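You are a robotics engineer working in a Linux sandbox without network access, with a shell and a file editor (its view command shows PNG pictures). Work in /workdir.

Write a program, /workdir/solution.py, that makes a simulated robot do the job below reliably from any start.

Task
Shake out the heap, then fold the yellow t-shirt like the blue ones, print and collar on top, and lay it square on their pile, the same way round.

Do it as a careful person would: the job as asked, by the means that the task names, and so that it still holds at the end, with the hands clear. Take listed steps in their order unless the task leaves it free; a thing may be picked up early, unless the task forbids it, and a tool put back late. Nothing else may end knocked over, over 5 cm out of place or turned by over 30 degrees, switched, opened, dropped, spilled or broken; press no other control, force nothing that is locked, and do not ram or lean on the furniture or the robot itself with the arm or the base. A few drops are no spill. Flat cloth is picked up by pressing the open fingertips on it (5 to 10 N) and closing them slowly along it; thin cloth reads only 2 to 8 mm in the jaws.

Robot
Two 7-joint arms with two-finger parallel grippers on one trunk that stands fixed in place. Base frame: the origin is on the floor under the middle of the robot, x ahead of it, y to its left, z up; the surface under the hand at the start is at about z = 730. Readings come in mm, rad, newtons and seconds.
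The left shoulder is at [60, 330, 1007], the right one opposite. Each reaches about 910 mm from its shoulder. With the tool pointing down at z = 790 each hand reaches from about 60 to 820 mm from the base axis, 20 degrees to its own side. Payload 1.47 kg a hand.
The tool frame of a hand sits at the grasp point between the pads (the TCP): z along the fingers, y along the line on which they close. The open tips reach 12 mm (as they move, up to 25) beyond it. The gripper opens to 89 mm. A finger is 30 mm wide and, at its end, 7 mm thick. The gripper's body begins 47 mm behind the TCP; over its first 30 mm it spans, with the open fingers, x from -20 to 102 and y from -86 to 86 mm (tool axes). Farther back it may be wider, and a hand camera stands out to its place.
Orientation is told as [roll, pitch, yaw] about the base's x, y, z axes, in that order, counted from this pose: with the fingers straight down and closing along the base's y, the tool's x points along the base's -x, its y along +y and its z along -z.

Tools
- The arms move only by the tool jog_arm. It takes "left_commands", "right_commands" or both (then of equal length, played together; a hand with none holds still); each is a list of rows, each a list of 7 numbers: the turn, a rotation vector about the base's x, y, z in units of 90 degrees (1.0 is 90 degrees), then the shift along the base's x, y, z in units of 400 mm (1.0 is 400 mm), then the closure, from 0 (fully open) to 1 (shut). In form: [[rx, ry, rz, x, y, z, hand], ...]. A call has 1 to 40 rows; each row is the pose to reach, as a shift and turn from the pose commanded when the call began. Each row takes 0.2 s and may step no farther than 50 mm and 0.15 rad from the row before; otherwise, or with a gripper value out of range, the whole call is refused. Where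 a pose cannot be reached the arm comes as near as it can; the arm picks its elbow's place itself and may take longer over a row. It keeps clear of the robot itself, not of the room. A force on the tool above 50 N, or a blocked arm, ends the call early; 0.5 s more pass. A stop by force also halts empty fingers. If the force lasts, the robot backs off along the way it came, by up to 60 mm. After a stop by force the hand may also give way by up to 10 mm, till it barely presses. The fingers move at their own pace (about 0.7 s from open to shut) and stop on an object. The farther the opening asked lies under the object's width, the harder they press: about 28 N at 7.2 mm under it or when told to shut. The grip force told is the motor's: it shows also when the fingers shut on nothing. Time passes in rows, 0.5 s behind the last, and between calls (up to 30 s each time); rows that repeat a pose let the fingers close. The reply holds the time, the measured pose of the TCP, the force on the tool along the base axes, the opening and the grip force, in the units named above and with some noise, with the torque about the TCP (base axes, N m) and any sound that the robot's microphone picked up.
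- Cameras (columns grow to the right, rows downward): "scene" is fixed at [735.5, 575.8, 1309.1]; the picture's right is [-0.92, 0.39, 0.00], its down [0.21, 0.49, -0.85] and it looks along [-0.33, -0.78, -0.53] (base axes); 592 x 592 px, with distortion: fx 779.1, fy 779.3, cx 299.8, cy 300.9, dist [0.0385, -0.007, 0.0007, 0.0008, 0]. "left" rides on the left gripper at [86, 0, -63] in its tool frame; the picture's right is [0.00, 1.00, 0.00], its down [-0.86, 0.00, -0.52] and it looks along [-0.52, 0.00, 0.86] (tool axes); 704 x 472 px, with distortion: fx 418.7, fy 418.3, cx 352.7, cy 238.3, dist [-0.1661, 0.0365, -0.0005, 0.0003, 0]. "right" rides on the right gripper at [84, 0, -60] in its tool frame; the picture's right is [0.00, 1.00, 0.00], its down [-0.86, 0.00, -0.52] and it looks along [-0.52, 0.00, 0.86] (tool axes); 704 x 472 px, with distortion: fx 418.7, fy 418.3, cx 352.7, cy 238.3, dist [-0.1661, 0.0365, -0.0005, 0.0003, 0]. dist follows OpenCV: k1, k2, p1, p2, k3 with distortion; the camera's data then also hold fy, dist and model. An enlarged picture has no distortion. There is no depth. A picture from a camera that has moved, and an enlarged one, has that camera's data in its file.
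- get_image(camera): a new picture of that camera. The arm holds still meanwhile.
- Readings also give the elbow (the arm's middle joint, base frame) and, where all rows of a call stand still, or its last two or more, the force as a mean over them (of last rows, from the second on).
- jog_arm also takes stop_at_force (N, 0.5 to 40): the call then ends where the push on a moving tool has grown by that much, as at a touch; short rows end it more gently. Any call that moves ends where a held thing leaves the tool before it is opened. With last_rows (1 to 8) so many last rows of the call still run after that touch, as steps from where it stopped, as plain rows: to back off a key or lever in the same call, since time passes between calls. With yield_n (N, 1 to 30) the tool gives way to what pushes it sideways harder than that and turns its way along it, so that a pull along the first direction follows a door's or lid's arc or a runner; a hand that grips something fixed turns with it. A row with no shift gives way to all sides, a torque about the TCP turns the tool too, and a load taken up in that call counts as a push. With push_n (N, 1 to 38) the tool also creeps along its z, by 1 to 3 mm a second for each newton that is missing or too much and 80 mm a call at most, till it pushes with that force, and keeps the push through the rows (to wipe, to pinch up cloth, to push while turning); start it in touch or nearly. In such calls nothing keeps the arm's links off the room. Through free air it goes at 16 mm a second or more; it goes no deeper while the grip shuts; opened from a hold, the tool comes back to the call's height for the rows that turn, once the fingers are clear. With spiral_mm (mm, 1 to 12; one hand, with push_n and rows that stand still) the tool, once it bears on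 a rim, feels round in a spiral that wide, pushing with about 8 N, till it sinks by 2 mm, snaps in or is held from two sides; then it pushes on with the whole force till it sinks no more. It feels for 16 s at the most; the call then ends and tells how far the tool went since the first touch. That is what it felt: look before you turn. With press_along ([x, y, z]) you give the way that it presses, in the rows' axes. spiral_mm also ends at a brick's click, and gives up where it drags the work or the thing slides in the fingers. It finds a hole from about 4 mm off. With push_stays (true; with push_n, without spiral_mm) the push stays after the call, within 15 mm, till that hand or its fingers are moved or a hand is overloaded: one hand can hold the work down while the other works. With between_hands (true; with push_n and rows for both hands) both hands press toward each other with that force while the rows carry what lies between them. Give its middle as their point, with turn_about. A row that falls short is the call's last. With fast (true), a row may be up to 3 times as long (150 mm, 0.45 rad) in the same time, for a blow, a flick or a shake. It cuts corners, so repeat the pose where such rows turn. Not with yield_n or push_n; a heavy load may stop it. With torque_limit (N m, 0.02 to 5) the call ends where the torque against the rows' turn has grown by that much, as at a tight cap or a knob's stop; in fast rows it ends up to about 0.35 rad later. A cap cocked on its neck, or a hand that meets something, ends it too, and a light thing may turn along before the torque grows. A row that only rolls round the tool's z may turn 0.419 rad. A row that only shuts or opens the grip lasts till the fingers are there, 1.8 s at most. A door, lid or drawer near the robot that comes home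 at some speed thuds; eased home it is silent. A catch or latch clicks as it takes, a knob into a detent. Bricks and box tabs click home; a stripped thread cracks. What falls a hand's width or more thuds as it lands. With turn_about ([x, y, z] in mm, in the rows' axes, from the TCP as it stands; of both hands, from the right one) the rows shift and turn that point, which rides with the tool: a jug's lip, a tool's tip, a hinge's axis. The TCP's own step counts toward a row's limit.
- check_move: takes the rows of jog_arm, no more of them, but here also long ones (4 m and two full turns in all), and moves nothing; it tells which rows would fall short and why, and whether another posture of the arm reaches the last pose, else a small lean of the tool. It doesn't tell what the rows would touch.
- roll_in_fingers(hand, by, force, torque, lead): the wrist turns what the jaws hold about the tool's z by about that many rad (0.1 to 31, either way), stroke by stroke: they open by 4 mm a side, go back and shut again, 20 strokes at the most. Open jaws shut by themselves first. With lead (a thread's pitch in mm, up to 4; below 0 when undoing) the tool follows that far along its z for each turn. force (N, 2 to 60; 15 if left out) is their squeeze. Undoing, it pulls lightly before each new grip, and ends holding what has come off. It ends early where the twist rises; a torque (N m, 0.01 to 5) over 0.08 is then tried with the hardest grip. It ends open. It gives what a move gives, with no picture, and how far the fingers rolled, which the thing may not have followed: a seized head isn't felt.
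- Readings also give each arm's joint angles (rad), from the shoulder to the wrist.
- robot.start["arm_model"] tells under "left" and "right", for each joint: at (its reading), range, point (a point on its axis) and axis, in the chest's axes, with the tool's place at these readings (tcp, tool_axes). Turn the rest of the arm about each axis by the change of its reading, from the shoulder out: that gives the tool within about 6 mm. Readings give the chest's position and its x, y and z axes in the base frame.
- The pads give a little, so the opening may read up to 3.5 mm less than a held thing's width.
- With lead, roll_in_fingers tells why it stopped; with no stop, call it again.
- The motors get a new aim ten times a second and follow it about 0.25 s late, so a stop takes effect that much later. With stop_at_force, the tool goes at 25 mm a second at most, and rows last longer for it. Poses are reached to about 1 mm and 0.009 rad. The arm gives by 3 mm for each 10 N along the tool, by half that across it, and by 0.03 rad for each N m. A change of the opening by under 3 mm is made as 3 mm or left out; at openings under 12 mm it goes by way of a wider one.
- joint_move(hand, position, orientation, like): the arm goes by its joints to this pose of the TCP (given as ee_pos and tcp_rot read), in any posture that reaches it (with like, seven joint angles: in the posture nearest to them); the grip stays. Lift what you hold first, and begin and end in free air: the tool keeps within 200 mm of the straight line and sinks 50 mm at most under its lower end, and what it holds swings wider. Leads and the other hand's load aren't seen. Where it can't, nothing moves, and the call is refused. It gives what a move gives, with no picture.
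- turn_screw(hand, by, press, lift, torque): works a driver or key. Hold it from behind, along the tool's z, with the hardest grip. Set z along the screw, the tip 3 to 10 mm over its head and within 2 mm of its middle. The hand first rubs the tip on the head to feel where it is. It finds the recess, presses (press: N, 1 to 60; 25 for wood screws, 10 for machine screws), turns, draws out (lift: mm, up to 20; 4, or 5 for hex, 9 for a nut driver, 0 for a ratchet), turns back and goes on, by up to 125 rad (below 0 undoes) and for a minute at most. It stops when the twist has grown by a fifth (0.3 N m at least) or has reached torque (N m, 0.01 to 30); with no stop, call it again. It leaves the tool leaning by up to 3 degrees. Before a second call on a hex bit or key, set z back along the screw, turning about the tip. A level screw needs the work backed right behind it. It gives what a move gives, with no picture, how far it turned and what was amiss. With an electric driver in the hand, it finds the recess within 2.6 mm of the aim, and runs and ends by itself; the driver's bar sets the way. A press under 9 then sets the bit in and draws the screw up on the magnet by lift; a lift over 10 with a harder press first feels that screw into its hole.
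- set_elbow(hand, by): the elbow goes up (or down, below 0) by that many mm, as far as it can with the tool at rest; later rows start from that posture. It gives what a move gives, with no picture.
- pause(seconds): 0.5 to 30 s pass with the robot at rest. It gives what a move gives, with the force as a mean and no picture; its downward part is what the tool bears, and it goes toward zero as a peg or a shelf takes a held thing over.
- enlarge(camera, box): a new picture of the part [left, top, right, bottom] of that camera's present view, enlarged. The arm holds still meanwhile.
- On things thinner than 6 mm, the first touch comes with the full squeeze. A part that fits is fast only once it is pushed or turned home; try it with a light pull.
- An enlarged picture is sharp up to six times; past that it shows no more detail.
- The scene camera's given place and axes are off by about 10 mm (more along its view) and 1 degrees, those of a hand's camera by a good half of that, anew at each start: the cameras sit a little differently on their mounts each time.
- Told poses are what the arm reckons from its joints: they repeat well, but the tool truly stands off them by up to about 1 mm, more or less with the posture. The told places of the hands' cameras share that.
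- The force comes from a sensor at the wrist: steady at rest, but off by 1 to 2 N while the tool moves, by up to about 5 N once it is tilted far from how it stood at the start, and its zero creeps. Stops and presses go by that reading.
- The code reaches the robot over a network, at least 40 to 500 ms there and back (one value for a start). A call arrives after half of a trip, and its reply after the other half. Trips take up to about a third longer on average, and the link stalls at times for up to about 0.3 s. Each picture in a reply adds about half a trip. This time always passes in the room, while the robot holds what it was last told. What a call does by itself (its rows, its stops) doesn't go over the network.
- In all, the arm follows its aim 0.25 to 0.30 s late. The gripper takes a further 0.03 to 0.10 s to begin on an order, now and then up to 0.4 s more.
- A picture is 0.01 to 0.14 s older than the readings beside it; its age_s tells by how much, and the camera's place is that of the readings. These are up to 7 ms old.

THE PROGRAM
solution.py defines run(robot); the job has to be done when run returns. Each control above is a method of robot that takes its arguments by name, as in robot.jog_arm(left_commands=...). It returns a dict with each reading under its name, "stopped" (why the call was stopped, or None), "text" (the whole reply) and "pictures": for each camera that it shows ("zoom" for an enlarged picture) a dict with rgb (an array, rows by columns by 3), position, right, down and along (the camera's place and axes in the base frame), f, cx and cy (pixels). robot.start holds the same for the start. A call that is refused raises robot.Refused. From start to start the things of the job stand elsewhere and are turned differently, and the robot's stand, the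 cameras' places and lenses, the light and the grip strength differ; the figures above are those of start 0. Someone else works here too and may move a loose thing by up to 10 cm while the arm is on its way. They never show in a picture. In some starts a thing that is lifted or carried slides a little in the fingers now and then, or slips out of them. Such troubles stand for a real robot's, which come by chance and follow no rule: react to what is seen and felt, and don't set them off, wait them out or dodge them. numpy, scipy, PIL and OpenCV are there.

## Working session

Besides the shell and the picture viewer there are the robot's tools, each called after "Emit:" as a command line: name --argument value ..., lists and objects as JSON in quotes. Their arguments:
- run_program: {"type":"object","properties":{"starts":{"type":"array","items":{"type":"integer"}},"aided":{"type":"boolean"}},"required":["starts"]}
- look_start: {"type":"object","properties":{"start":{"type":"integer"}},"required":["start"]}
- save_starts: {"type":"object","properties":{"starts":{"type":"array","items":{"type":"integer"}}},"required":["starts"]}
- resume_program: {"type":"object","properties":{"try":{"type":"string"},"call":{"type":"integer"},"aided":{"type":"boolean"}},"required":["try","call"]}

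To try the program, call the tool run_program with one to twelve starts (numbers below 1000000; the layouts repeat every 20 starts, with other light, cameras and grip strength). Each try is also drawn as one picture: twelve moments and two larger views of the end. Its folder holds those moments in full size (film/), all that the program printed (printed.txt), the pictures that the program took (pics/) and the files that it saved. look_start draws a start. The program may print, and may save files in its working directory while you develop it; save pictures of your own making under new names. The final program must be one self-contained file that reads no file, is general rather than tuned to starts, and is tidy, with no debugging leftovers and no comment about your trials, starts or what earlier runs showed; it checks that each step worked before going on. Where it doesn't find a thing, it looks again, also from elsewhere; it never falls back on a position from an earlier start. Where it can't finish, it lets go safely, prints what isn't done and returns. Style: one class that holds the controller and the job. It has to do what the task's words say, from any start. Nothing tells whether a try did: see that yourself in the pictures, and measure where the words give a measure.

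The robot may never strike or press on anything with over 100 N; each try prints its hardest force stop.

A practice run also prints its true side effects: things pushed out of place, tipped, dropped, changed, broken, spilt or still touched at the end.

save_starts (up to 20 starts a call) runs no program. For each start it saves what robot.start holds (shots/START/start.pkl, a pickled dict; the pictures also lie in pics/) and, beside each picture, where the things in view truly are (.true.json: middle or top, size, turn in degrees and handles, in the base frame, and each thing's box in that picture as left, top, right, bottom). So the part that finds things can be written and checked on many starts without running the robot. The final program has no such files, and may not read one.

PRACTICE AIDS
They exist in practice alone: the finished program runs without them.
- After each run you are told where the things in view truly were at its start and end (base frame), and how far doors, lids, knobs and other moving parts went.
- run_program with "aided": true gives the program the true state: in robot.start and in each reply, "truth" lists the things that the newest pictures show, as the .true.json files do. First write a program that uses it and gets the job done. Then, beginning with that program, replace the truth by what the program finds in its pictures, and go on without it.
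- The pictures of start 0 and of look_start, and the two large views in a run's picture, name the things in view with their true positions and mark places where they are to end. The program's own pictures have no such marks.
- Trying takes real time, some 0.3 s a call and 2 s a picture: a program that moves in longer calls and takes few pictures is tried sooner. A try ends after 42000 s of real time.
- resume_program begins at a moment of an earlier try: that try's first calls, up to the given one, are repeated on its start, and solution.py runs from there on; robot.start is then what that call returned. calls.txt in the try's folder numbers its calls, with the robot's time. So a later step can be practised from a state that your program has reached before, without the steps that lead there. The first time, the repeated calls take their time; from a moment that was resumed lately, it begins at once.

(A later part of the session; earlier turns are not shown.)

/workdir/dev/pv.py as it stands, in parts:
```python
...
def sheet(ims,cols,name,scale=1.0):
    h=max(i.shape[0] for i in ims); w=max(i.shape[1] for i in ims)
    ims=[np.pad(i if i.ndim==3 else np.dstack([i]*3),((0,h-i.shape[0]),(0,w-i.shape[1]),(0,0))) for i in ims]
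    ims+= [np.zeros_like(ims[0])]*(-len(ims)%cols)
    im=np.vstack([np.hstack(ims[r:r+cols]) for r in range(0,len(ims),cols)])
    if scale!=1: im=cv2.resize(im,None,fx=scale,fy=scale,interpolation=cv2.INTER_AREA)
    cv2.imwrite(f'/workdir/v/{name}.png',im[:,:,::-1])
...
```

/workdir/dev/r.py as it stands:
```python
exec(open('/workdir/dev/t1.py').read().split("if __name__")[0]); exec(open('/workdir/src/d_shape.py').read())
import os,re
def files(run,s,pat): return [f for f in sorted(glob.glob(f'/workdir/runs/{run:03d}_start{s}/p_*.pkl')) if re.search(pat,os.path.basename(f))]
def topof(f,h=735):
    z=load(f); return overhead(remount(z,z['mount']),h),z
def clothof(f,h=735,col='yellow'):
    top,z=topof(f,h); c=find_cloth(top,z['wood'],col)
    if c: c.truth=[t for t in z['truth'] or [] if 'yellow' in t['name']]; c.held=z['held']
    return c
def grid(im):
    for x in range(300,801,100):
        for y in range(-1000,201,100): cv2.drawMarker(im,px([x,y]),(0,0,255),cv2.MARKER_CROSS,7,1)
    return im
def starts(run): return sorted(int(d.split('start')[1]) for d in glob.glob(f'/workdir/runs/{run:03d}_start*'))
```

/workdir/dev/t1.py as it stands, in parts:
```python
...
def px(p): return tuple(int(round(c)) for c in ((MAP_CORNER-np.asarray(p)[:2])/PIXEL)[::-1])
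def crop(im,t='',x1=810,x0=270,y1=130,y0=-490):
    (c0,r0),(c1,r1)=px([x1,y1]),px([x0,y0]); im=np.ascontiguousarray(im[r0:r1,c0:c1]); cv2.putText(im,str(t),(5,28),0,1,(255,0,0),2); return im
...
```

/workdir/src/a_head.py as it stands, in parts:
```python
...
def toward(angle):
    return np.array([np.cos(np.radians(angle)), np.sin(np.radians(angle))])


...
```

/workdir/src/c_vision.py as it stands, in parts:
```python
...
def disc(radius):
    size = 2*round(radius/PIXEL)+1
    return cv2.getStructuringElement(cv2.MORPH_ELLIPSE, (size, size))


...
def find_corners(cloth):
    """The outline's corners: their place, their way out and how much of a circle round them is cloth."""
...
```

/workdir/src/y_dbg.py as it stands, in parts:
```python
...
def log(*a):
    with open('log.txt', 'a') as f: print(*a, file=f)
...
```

View /workdir/v/a.png

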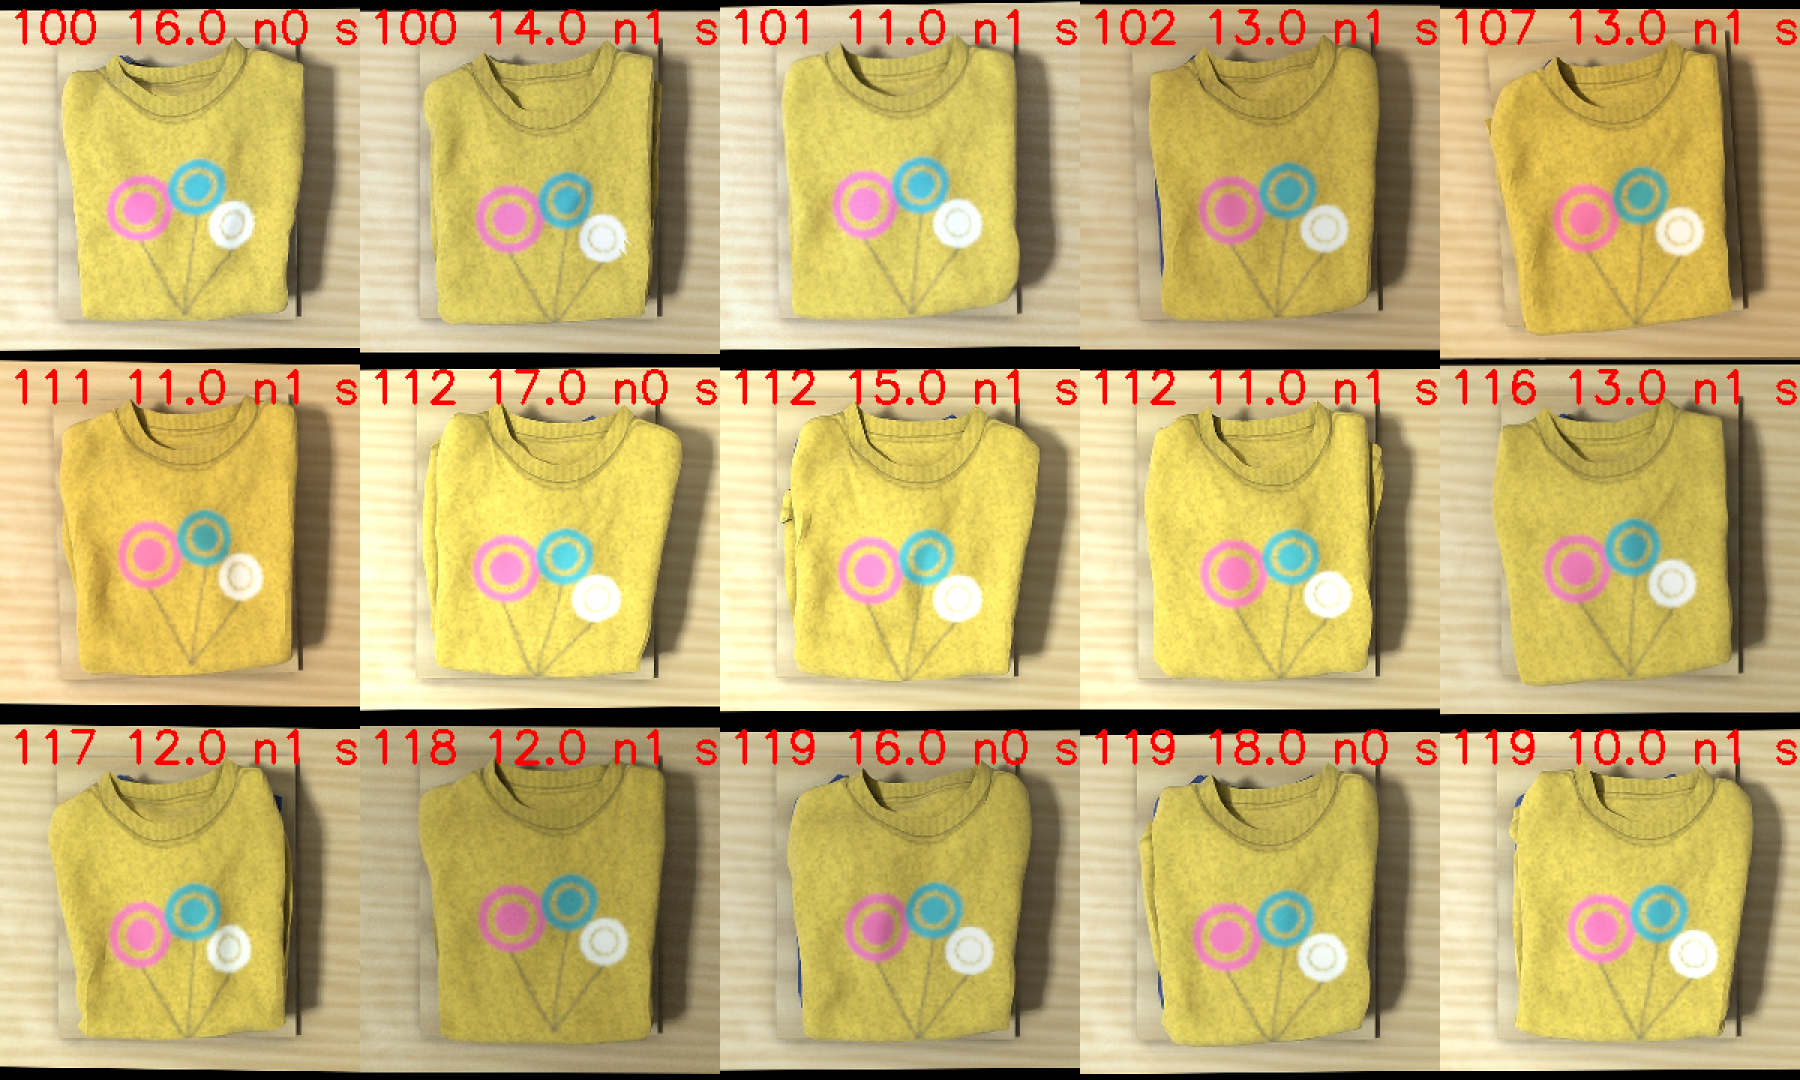

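```bash
cd /workdir/dev; cat > t34.py <<'E'
exec(open('/workdir/dev/r.py').read())
run=int(sys.argv[1]); s=int(sys.argv[2]); O=int(sys.argv[3]); N=int(sys.argv[4]); ims=[]
L=open(f'/workdir/runs/{run:03d}_start{s}/log.txt').read().split('\n')
for k,f in list(enumerate(files(run,s,"zoom_lay_flat")))[O:O+N]:
    n=int(os.path.basename(f)[2:5]); top,z=topof(f); im=top.copy(); c=clothof(f)
    i=[k for k,l in enumerate(L) if l.startswith(f'   pic {n} zoom')][0]; note=''
    for x in find_corners(c): cv2.circle(im,px(x.tip),5,(0,160,0),2)
    for l in L[i+1:]:
        if 'zoom' in l: break
        if l.startswith('SPREAD'):
            for a,col in zip(re.findall(r'\[(.*?)\]',l),((255,0,0),(0,0,255))):
                p=np.array([float(x) for x in a.split(',')]); cv2.line(im,px(p[:2]+16*toward(p[3]+90)),px(p[:2]-16*toward(p[3]+90)),col,4)
        if l.startswith('MOVE'): note+=l[5:]
        if l.startswith('TROUBLE'): note+='!'
    ims.append(crop(im,f'{s}#{k} {note} {c.area/1000:.0f}',830,250,150,-520))
sheet(ims,int(os.environ.get('C',5)),'a',float(os.environ.get('Z',0.72)))
E
python3 t34.py 20 108 0 15
```

```text
(no output)
```

View /workdir/v/a.png

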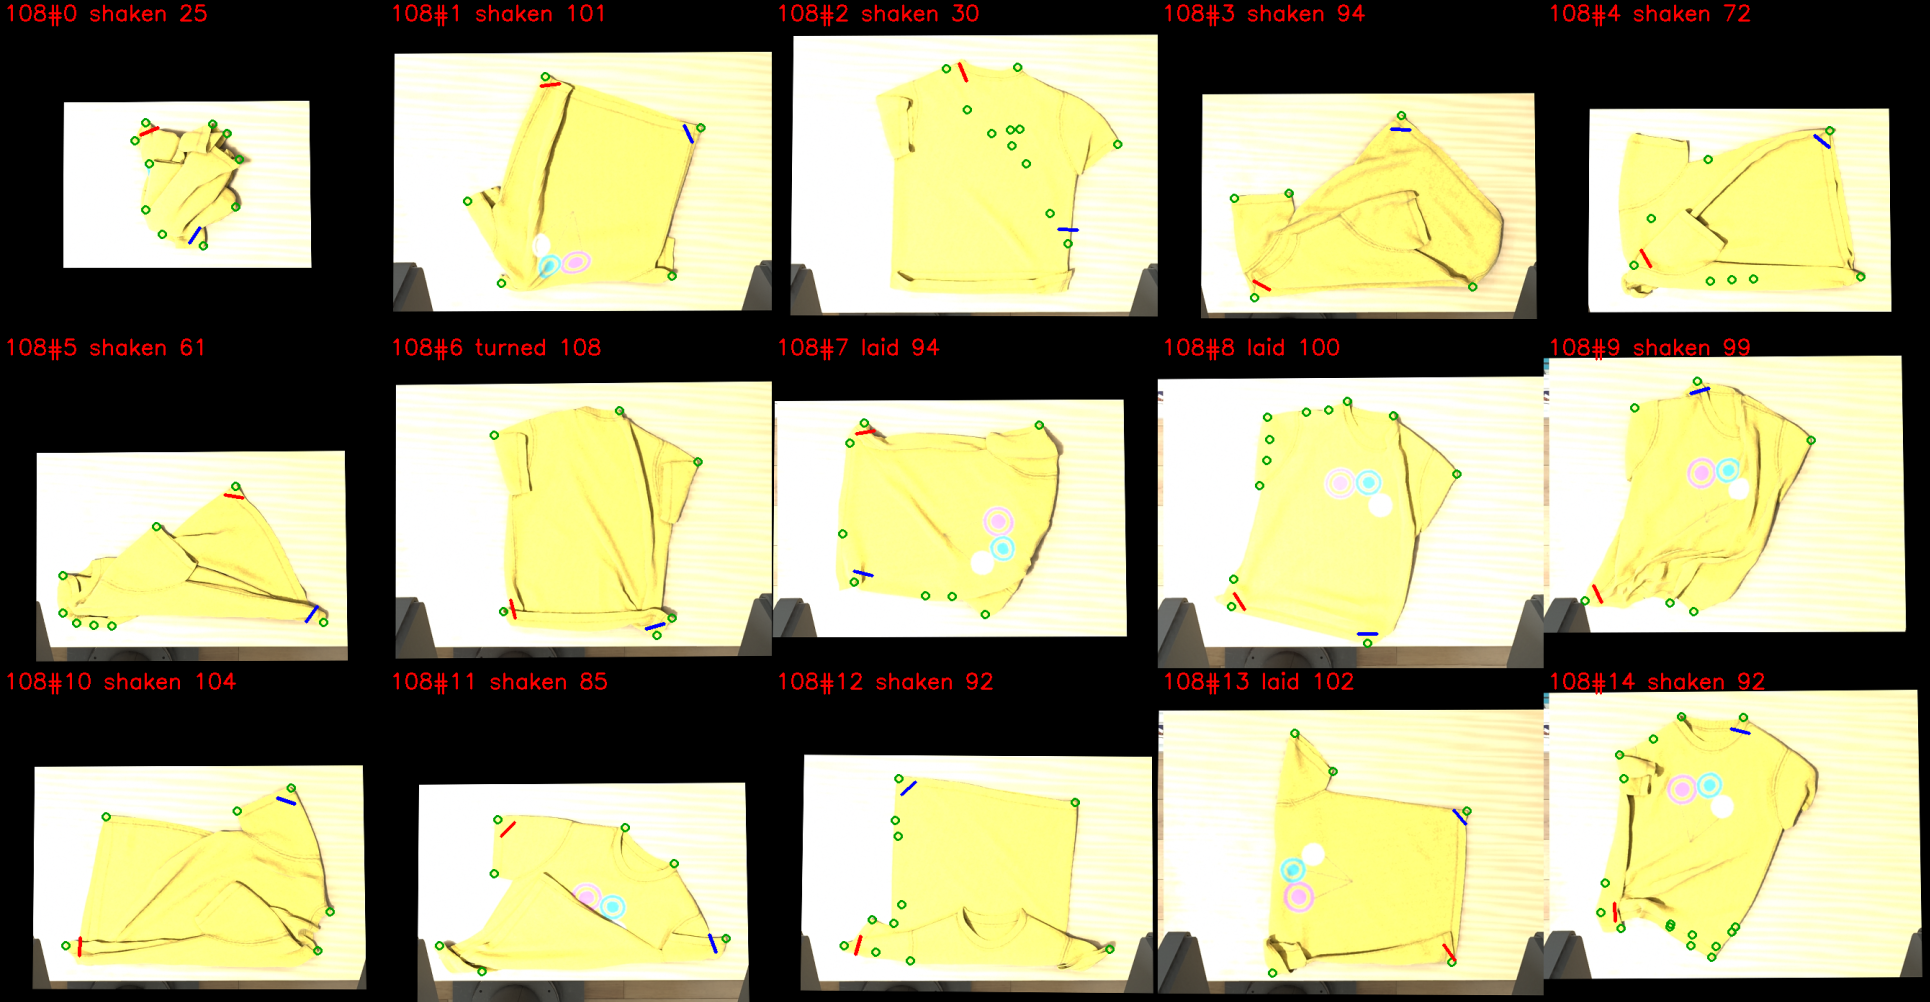

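```bash
cd /workdir/dev; python3 t34.py 20 115 0 15; cp ../v/a.png ../v/b.png; python3 t34.py 20 115 15 15
```

```text
(no output)
```

View /workdir/v/b.png

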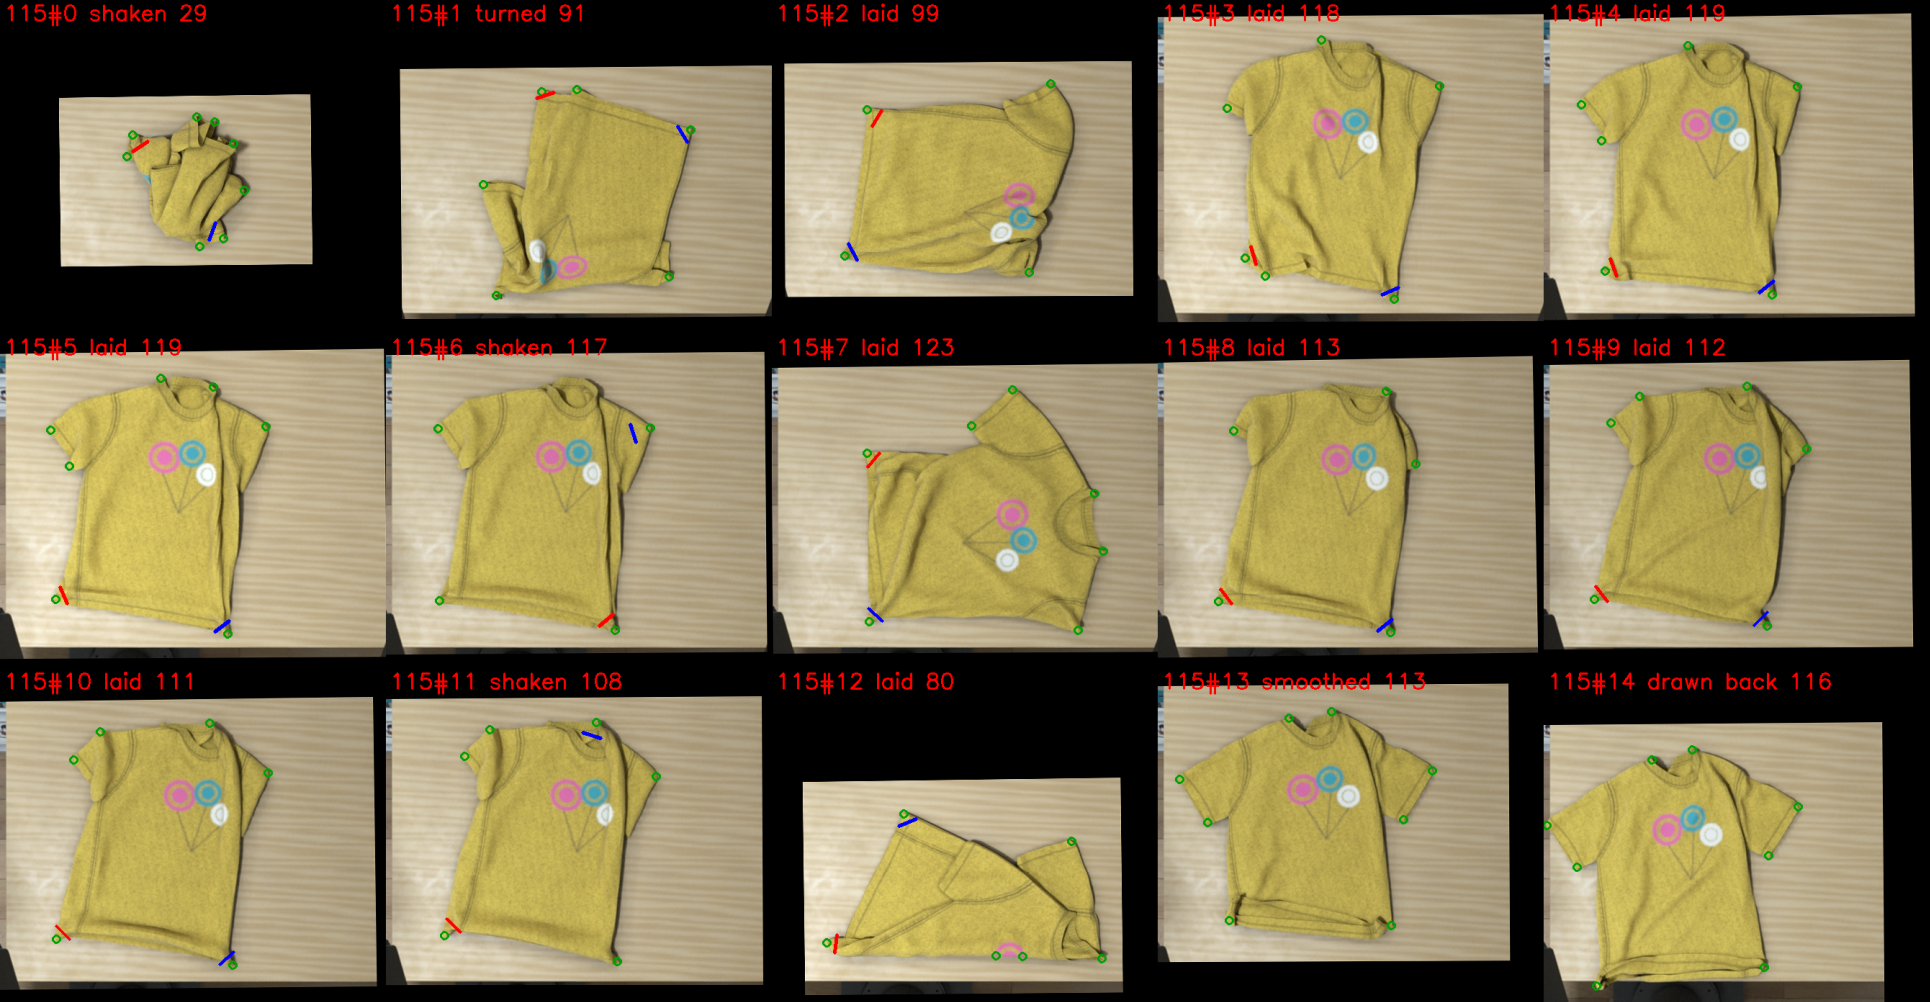

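View /workdir/v/a.png

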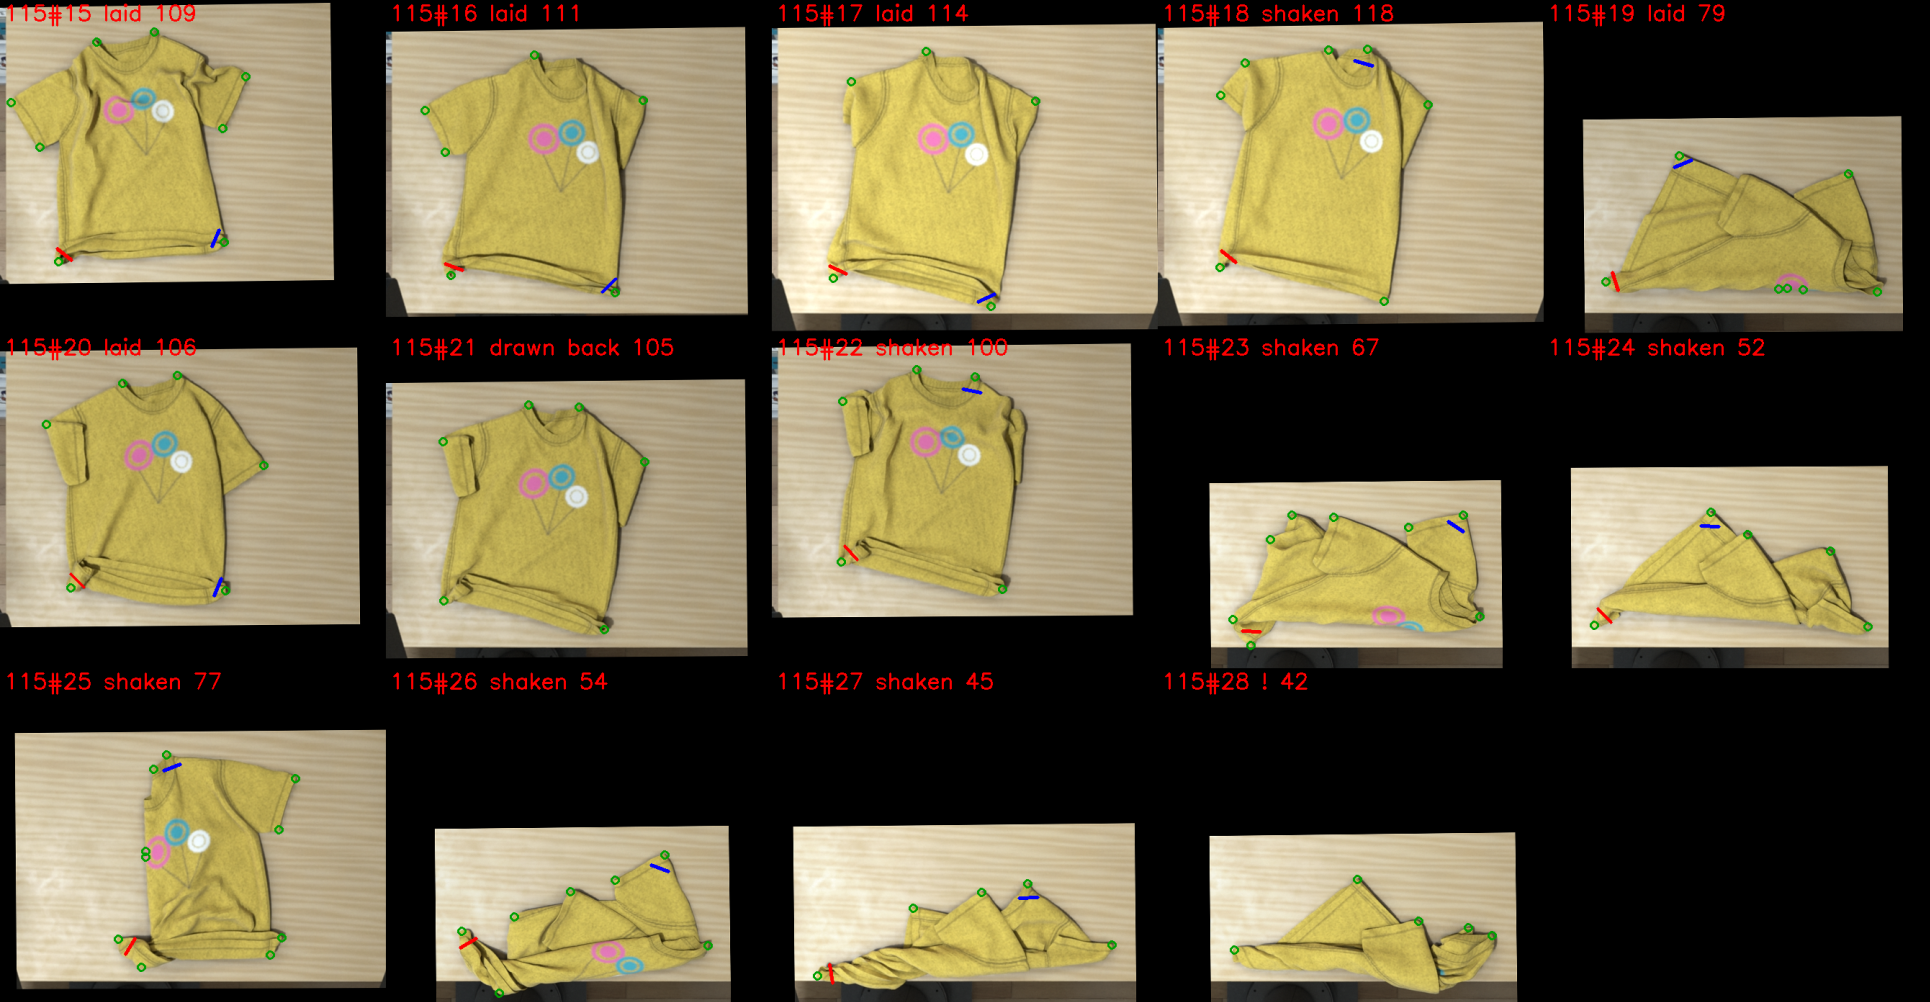

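```bash
cd /workdir/dev; python3 t34.py 20 100 5 15; cp ../v/a.png ../v/b.png; python3 t34.py 20 119 13 10; cp ../v/a.png ../v/c.png; python3 t34.py 20 118 2 15
```

```text
(no output)
```

View /workdir/v/b.png

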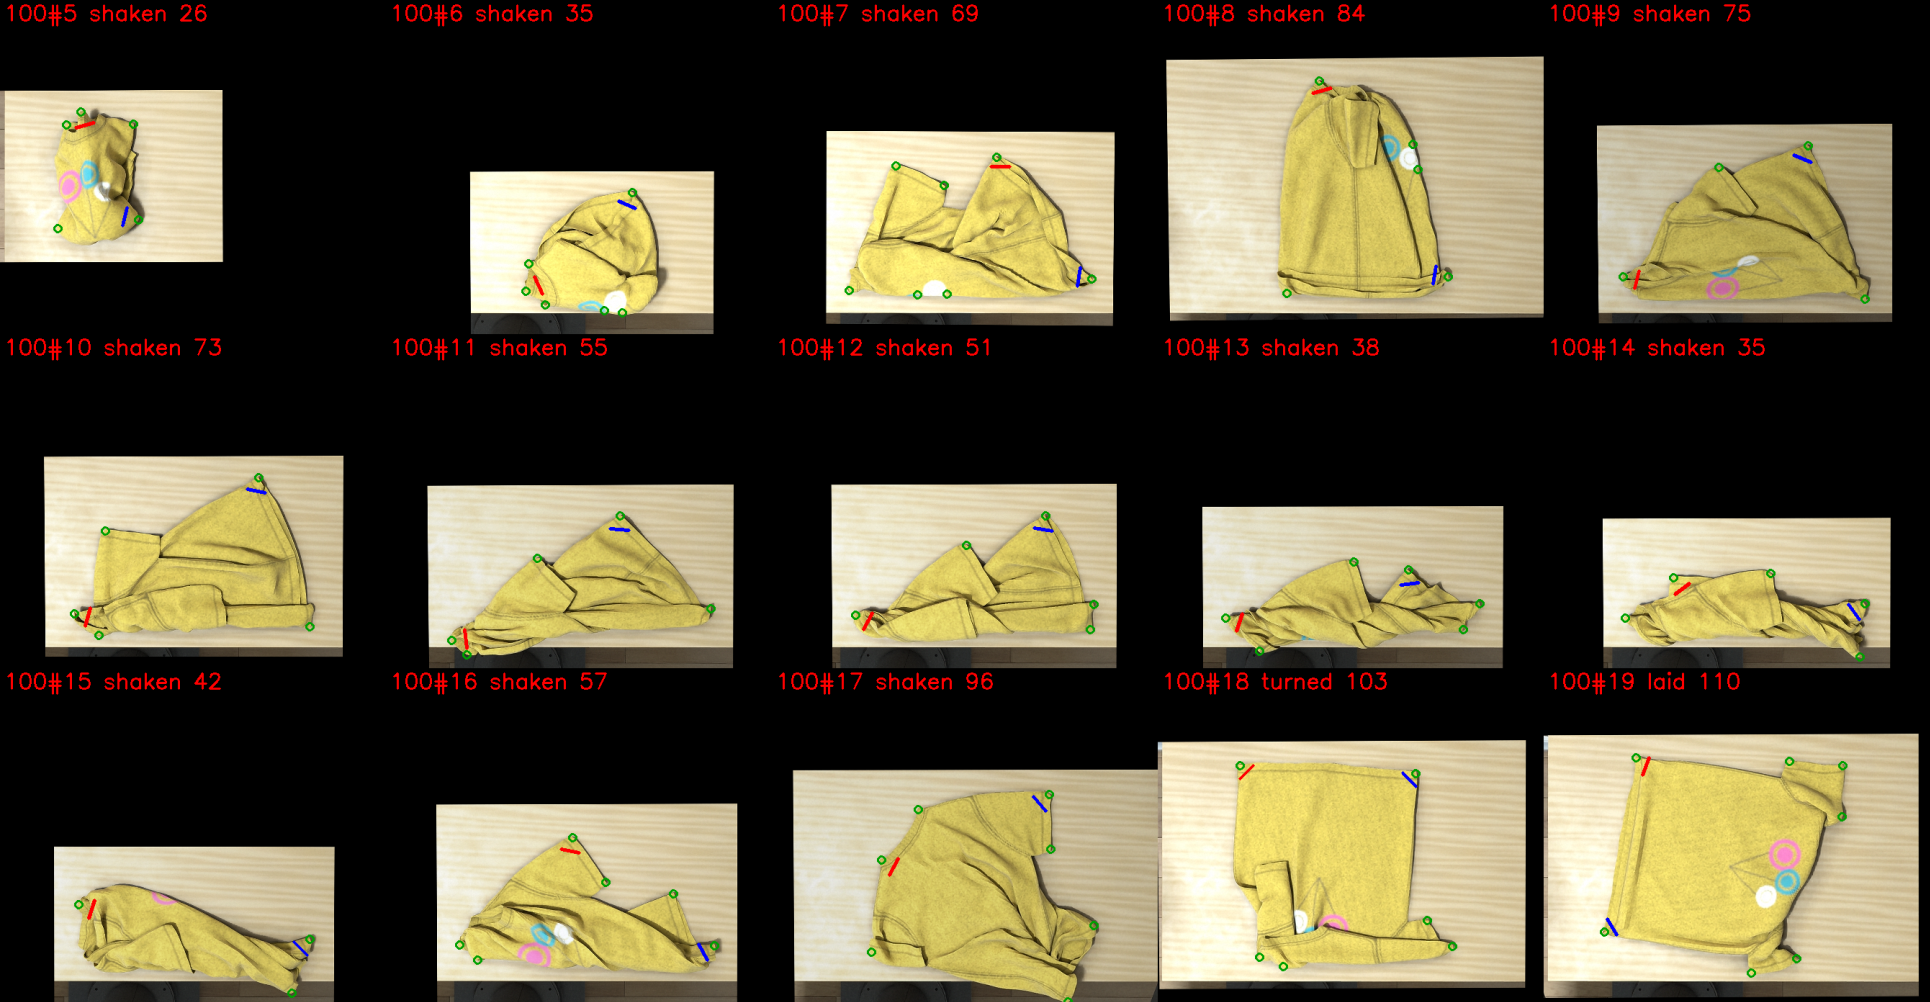

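View /workdir/v/c.png

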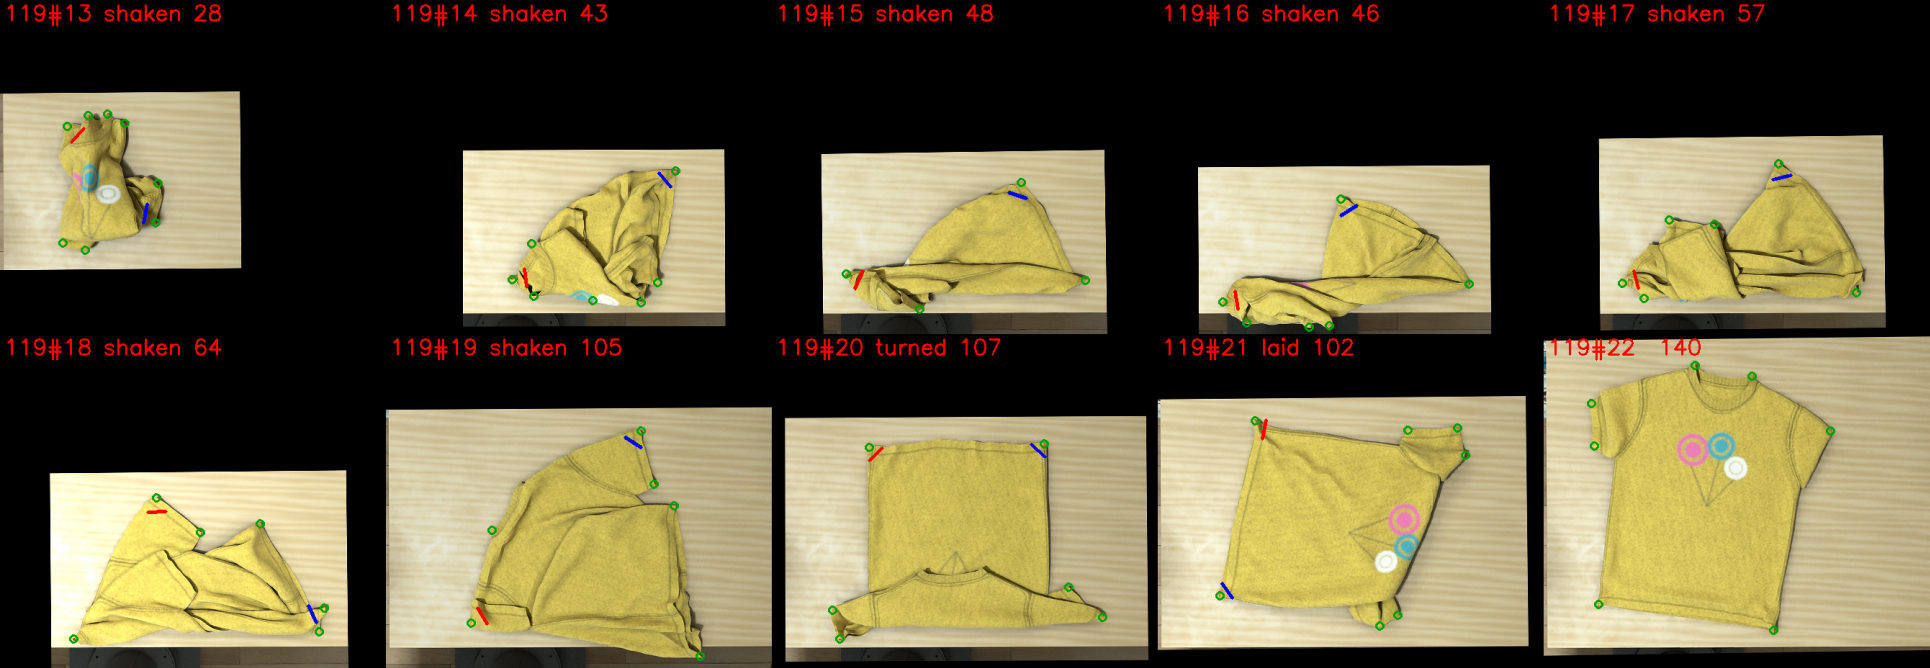

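View /workdir/v/a.png

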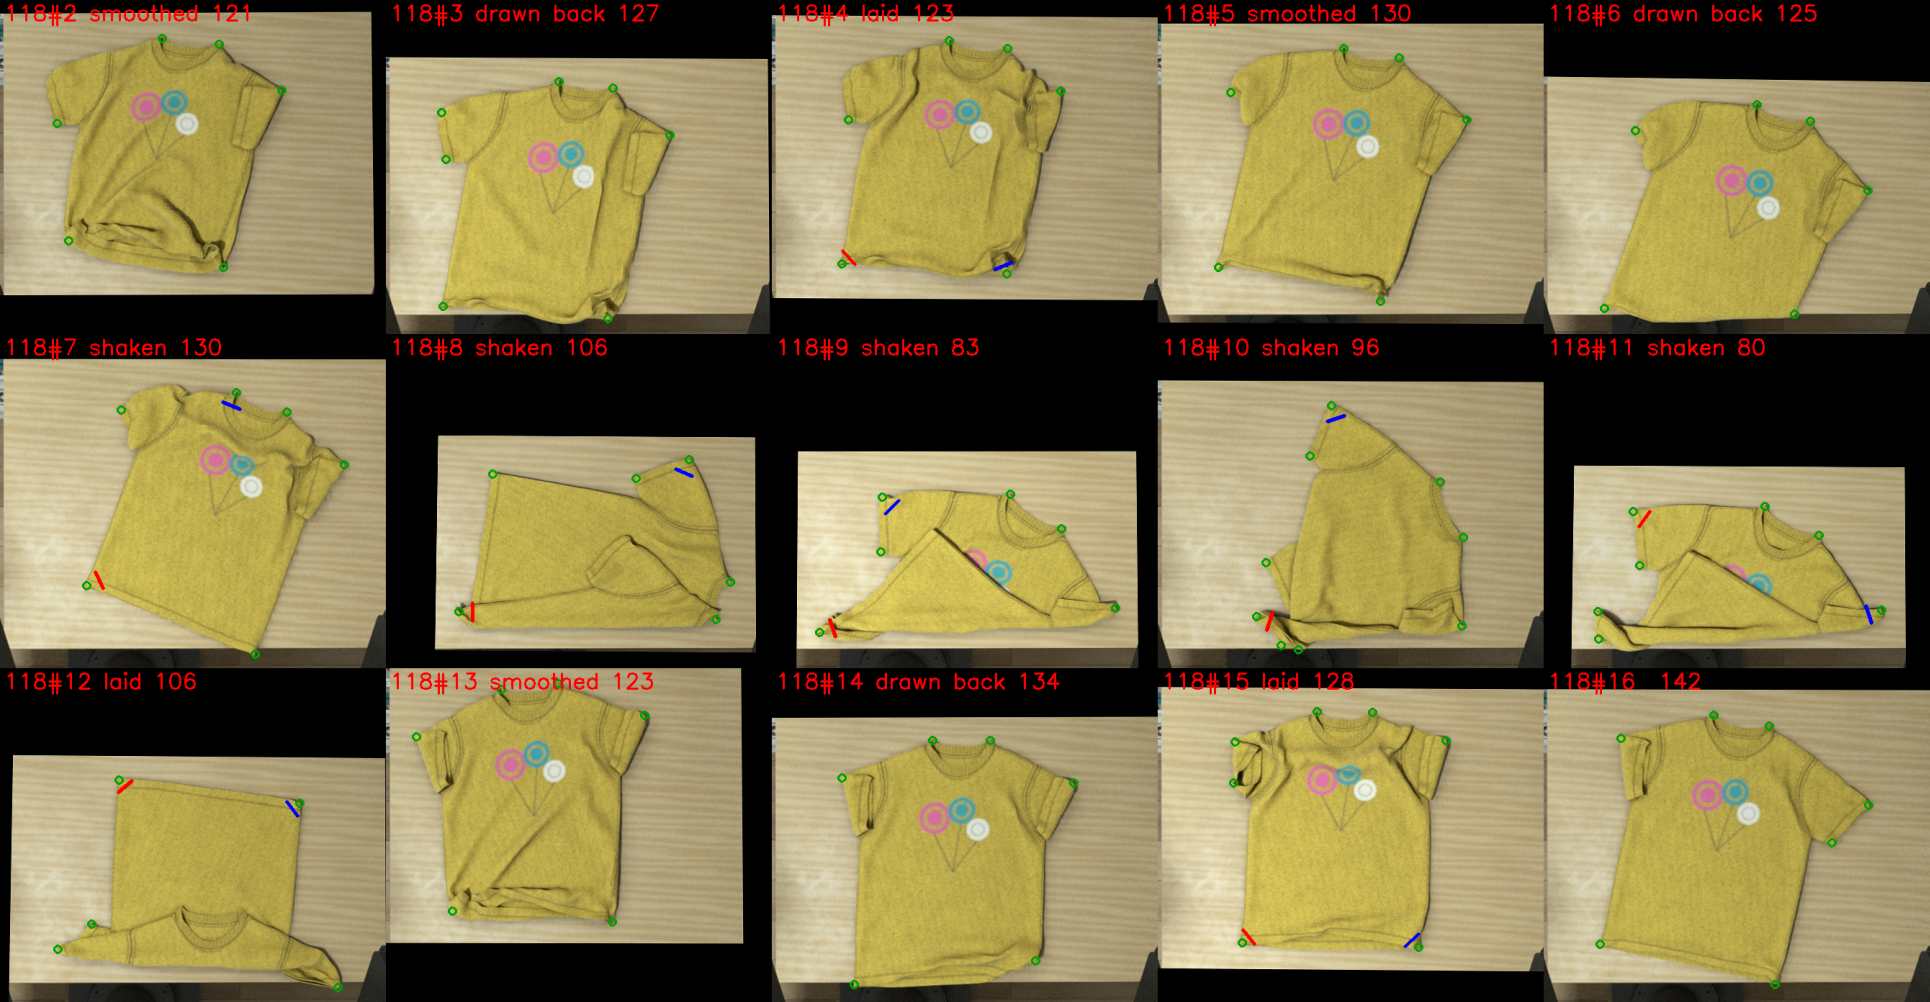

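```bash
cd /workdir; ls shots | sort -n | tr '\n' ' '; ls shots/0 shots/0/pics; cd dev; cat t1.py | head -40; python3 - <<'E'
exec(open('/workdir/dev/r.py').read())
for r in (16,19,20):
  for s in starts(r):
    f=files(r,s,'zoom_lay_flat')[2]; top,z=topof(f); c=clothof(f)
    m=cv2.erode(c.mask,disc(6))>0
    print(r,s,'wood',z['wood'],'cloth',np.median(top[m],0),np.percentile(top[m][:,2],[5,95]))
E
```

```text
0 1 2 3 4 5 6 7 8 9 10 11 12 13 14 15 16 17 18 19 22 23 27 29 37 42 43 49 57 shots/0:
pics
start.pkl

shots/0/pics:
000_left.json
000_left.png
000_left.true.json
000_right.json
000_right.png
000_right.true.json
000_scene.json
000_scene.png
000_scene.true.json
import sys,glob,pickle,time
exec(open('/workdir/src/a_head.py').read()); exec(open('/workdir/src/c_vision.py').read())
np.set_printoptions(precision=1, suppress=True, linewidth=200)
def load(f): return pickle.load(open(f,'rb'))
def sheet(ims,cols,name,scale=1.0):
    h=max(i.shape[0] for i in ims); w=max(i.shape[1] for i in ims)
    ims=[np.pad(i,((0,h-i.shape[0]),(0,w-i.shape[1]),(0,0))) for i in ims]; ims+=[np.zeros_like(ims[0])]*(-len(ims)%cols)
    im=np.vstack([np.hstack(ims[r:r+cols]) for r in range(0,len(ims),cols)])
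    if scale!=1: im=cv2.resize(im,None,fx=scale,fy=scale,interpolation=cv2.INTER_AREA)
    cv2.imwrite(f'/workdir/v/{name}.png',im[:,:,::-1])
def px(p): return tuple(int(round(c)) for c in ((MAP_CORNER-np.asarray(p)[:2])/PIXEL)[::-1])
def crop(im,t='',x1=810,x0=270,y1=130,y0=-490):
    (c0,r0),(c1,r1)=px([x1,y1]),px([x0,y0]); im=np.ascontiguousarray(im[r0:r1,c0:c1]); cv2.putText(im,str(t),(5,28),0,1,(255,0,0),2); return im
def old(s,nm):
    p=load(glob.glob(f'/workdir/runs/005_start{s}/p_*_{nm}.pkl')[0]); z=load(glob.glob(f'/workdir/runs/005_start{s}/z_*_{nm}.pkl')[0])
    wood=table_colour(overhead(remount(p,p['mount']),735))
    return find_cloth(overhead(remount(z,z['mount']),735),wood,'yellow')
def draw(c):
    im=c.top.copy(); cs=find_corners(c); st=find_stitching(c)
    for p,s in zip(c.edge,st): cv2.circle(im,px(p),2 if s else 0,(255,0,0) if s else (0,0,0),-1)
    for k in cs: cv2.circle(im,px(k.tip),7,(0,0,255),2)
    for L,a,b in find_hems(c,cs,st): cv2.line(im,px(a.tip),px(b.tip),(0,255,0),2); cv2.putText(im,f'{L:.0f}',px((a.tip+b.tip)/2),0,.8,(0,90,0),2)
    return im
if __name__=='__main__':
    ims=[]
    for s in (0,1,2,3,4,5,6,8,9,14,15,17):
        for nm in ('a3','a4','a5'):
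            if (s in (6,9,14,8) and nm=='a5') or (s,nm)==(8,'a4'): continue
            t=time.process_time(); c=old(s,nm); ims.append(crop(draw(c),f'{s} {nm} {c.area/1480:.0f}'))
    print(time.process_time()-t)
    sheet(ims,7,'a',0.55)
16 1 wood [217. 195. 139.] cloth [221. 197.  91.] [ 76. 109.]
16 2 wood [182. 155. 110.] cloth [183. 155.  66.] [55. 77.]
16 3 wood [186. 169. 119.] cloth [199. 179.  79.] [61. 97.]
16 4 wood [200. 173. 117.] cloth [254. 230. 100.] [ 77. 123.]
16 7 wood [210. 188. 134.] cloth [211. 189.  85.] [ 72. 102.]
16 9 wood [236. 209. 148.] cloth [254. 239. 109.] [ 94. 145.]
16 10 wood [201. 176. 124.] cloth [190. 165.  71.] [55. 79.]
16 11 wood [193. 169. 118.] cloth [211. 183.  84.] [ 69. 101.]
16 14 wood [201. 180. 129.] cloth [220. 196.  88.] [ 73. 114.]
16 15 wood [201. 174. 127.] cloth [229. 196.  89.] [ 64. 113.]
16 18 wood [215. 190. 134.] cloth [232. 203.  93.] [ 76. 113.]
16 19 wood [164. 155. 117.] cloth [203. 190.  92.] [ 74. 112.]
19 3 wood [193. 175. 124.] cloth [180. 162.  71.] [52. 90.]
19 4 wood [232. 201. 135.] cloth [216. 185.  79.] [66. 97.]
19 5 wood [165. 155. 119.] cloth [211. 196.  98.] [ 81. 118.]
19 6 wood [233. 194. 130.] cloth [196. 161.  67.] [49. 86.]
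19 9 wood [215. 190. 134.] cloth [250. 221. 100.] [ 86. 132.]
19 10 wood [199. 175. 121.] cloth [222. 194.  86.] [ 70. 105.]
19 13 wood [207. 186. 135.] cloth [217. 195.  91.] [ 70. 113.]
19 14 wood [207. 186. 133.] cloth [229. 204.  92.] [ 76. 119.]
19 15 wood [212. 184. 133.] cloth [222. 192.  86.] [70. 96.]
19 16 wood [204. 190. 140.] cloth [208. 193.  90.] [ 77. 100.]
19 18 wood [215. 189. 134.] cloth [226. 198.  90.] [ 72. 113.]
19 19 wood [189. 179. 134.] cloth [207. 194.  94.] [ 78. 113.]
20 100 wood [198. 182. 138.] cloth [199. 183.  89.] [ 67.  110.5]
20 101 wood [214. 199. 156.] cloth [215. 200.  98.] [ 81. 108.]
20 102 wood [195. 171. 123.] cloth [204. 179.  79.] [60. 90.]
20 107 wood [185. 157. 105.] cloth [217. 182.  76.] [55. 97.]
20 108 wood [255. 254. 186.] cloth [255. 255. 138.] [125. 145.]
20 111 wood [207. 175. 118.] cloth [253. 219.  95.] [ 72. 119.]
20 112 wood [210. 193. 138.] cloth [225. 206.  93.] [ 76. 104.]
20 115 wood [174. 159. 123.] cloth [186. 168.  82.] [ 68. 101.]
20 116 wood [196. 179. 129.] cloth [193. 174.  78.] [64. 87.]
20 117 wood [182. 166. 118.] cloth [223. 203.  91.] [ 72. 111.]
20 118 wood [173. 158. 113.] cloth [172. 155.  69.] [53. 87.]
20 119 wood [204. 188. 138.] cloth [202. 185.  86.] [ 68. 105.]
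```

Emit:
save_starts --starts '[108,115,200,201,202,203,204,205,206,207,208,209,210,211,212,213,214,215,216,217]'

```text
shots/108: start.pkl, pics/000_scene.true.json, pics/000_right.true.json, pics/000_left.true.json
shots/115: start.pkl, pics/000_scene.true.json, pics/000_right.true.json, pics/000_left.true.json
shots/200: start.pkl, pics/000_scene.true.json, pics/000_right.true.json, pics/000_left.true.json
shots/201: start.pkl, pics/000_scene.true.json, pics/000_right.true.json, pics/000_left.true.json
shots/202: start.pkl, pics/000_scene.true.json, pics/000_right.true.json, pics/000_left.true.json
shots/203: start.pkl, pics/000_scene.true.json, pics/000_right.true.json, pics/000_left.true.json
shots/204: start.pkl, pics/000_scene.true.json, pics/000_right.true.json, pics/000_left.true.json
shots/205: start.pkl, pics/000_scene.true.json, pics/000_right.true.json, pics/000_left.true.json
shots/206: start.pkl, pics/000_scene.true.json, pics/000_right.true.json, pics/000_left.true.json
shots/207: start.pkl, pics/000_scene.true.json, pics/000_right.true.json, pics/000_left.true.json
shots/208: start.pkl, pics/000_scene.true.json, pics/000_right.true.json, pics/000_left.true.json
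shots/209: start.pkl, pics/000_scene.true.json, pics/000_right.true.json, pics/000_left.true.json
shots/210: start.pkl, pics/000_scene.true.json, pics/000_right.true.json, pics/000_left.true.json
shots/211: start.pkl, pics/000_scene.true.json, pics/000_right.true.json, pics/000_left.true.json
shots/212: start.pkl, pics/000_scene.true.json, pics/000_right.true.json, pics/000_left.true.json
shots/213: start.pkl, pics/000_scene.true.json, pics/000_right.true.json, pics/000_left.true.json
shots/214: start.pkl, pics/000_scene.true.json, pics/000_right.true.json, pics/000_left.true.json
shots/215: start.pkl, pics/000_scene.true.json, pics/000_right.true.json, pics/000_left.true.json
shots/216: start.pkl, pics/000_scene.true.json, pics/000_right.true.json, pics/000_left.true.json
shots/217: start.pkl, pics/000_scene.true.json, pics/000_right.true.json, pics/000_left.true.json
```

Emit:
save_starts --starts '[218,219,220,221,222,223,224,225,226,227,228,229,230,231,232,233,234,235,236,237]'

```text
shots/218: start.pkl, pics/000_scene.true.json, pics/000_right.true.json, pics/000_left.true.json
shots/219: start.pkl, pics/000_scene.true.json, pics/000_right.true.json, pics/000_left.true.json
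shots/220: start.pkl, pics/000_scene.true.json, pics/000_right.true.json, pics/000_left.true.json
shots/221: start.pkl, pics/000_scene.true.json, pics/000_right.true.json, pics/000_left.true.json
shots/222: start.pkl, pics/000_scene.true.json, pics/000_right.true.json, pics/000_left.true.json
shots/223: start.pkl, pics/000_scene.true.json, pics/000_right.true.json, pics/000_left.true.json
shots/224: start.pkl, pics/000_scene.true.json, pics/000_right.true.json, pics/000_left.true.json
shots/225: start.pkl, pics/000_scene.true.json, pics/000_right.true.json, pics/000_left.true.json
shots/226: start.pkl, pics/000_scene.true.json, pics/000_right.true.json, pics/000_left.true.json
shots/227: start.pkl, pics/000_scene.true.json, pics/000_right.true.json, pics/000_left.true.json
shots/228: start.pkl, pics/000_scene.true.json, pics/000_right.true.json, pics/000_left.true.json
shots/229: start.pkl, pics/000_scene.true.json, pics/000_right.true.json, pics/000_left.true.json
shots/230: start.pkl, pics/000_scene.true.json, pics/000_right.true.json, pics/000_left.true.json
shots/231: start.pkl, pics/000_scene.true.json, pics/000_right.true.json, pics/000_left.true.json
shots/232: start.pkl, pics/000_scene.true.json, pics/000_right.true.json, pics/000_left.true.json
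shots/233: start.pkl, pics/000_scene.true.json, pics/000_right.true.json, pics/000_left.true.json
shots/234: start.pkl, pics/000_scene.true.json, pics/000_right.true.json, pics/000_left.true.json
shots/235: start.pkl, pics/000_scene.true.json, pics/000_right.true.json, pics/000_left.true.json
shots/236: start.pkl, pics/000_scene.true.json, pics/000_right.true.json, pics/000_left.true.json
shots/237: start.pkl, pics/000_scene.true.json, pics/000_right.true.json, pics/000_left.true.json
```

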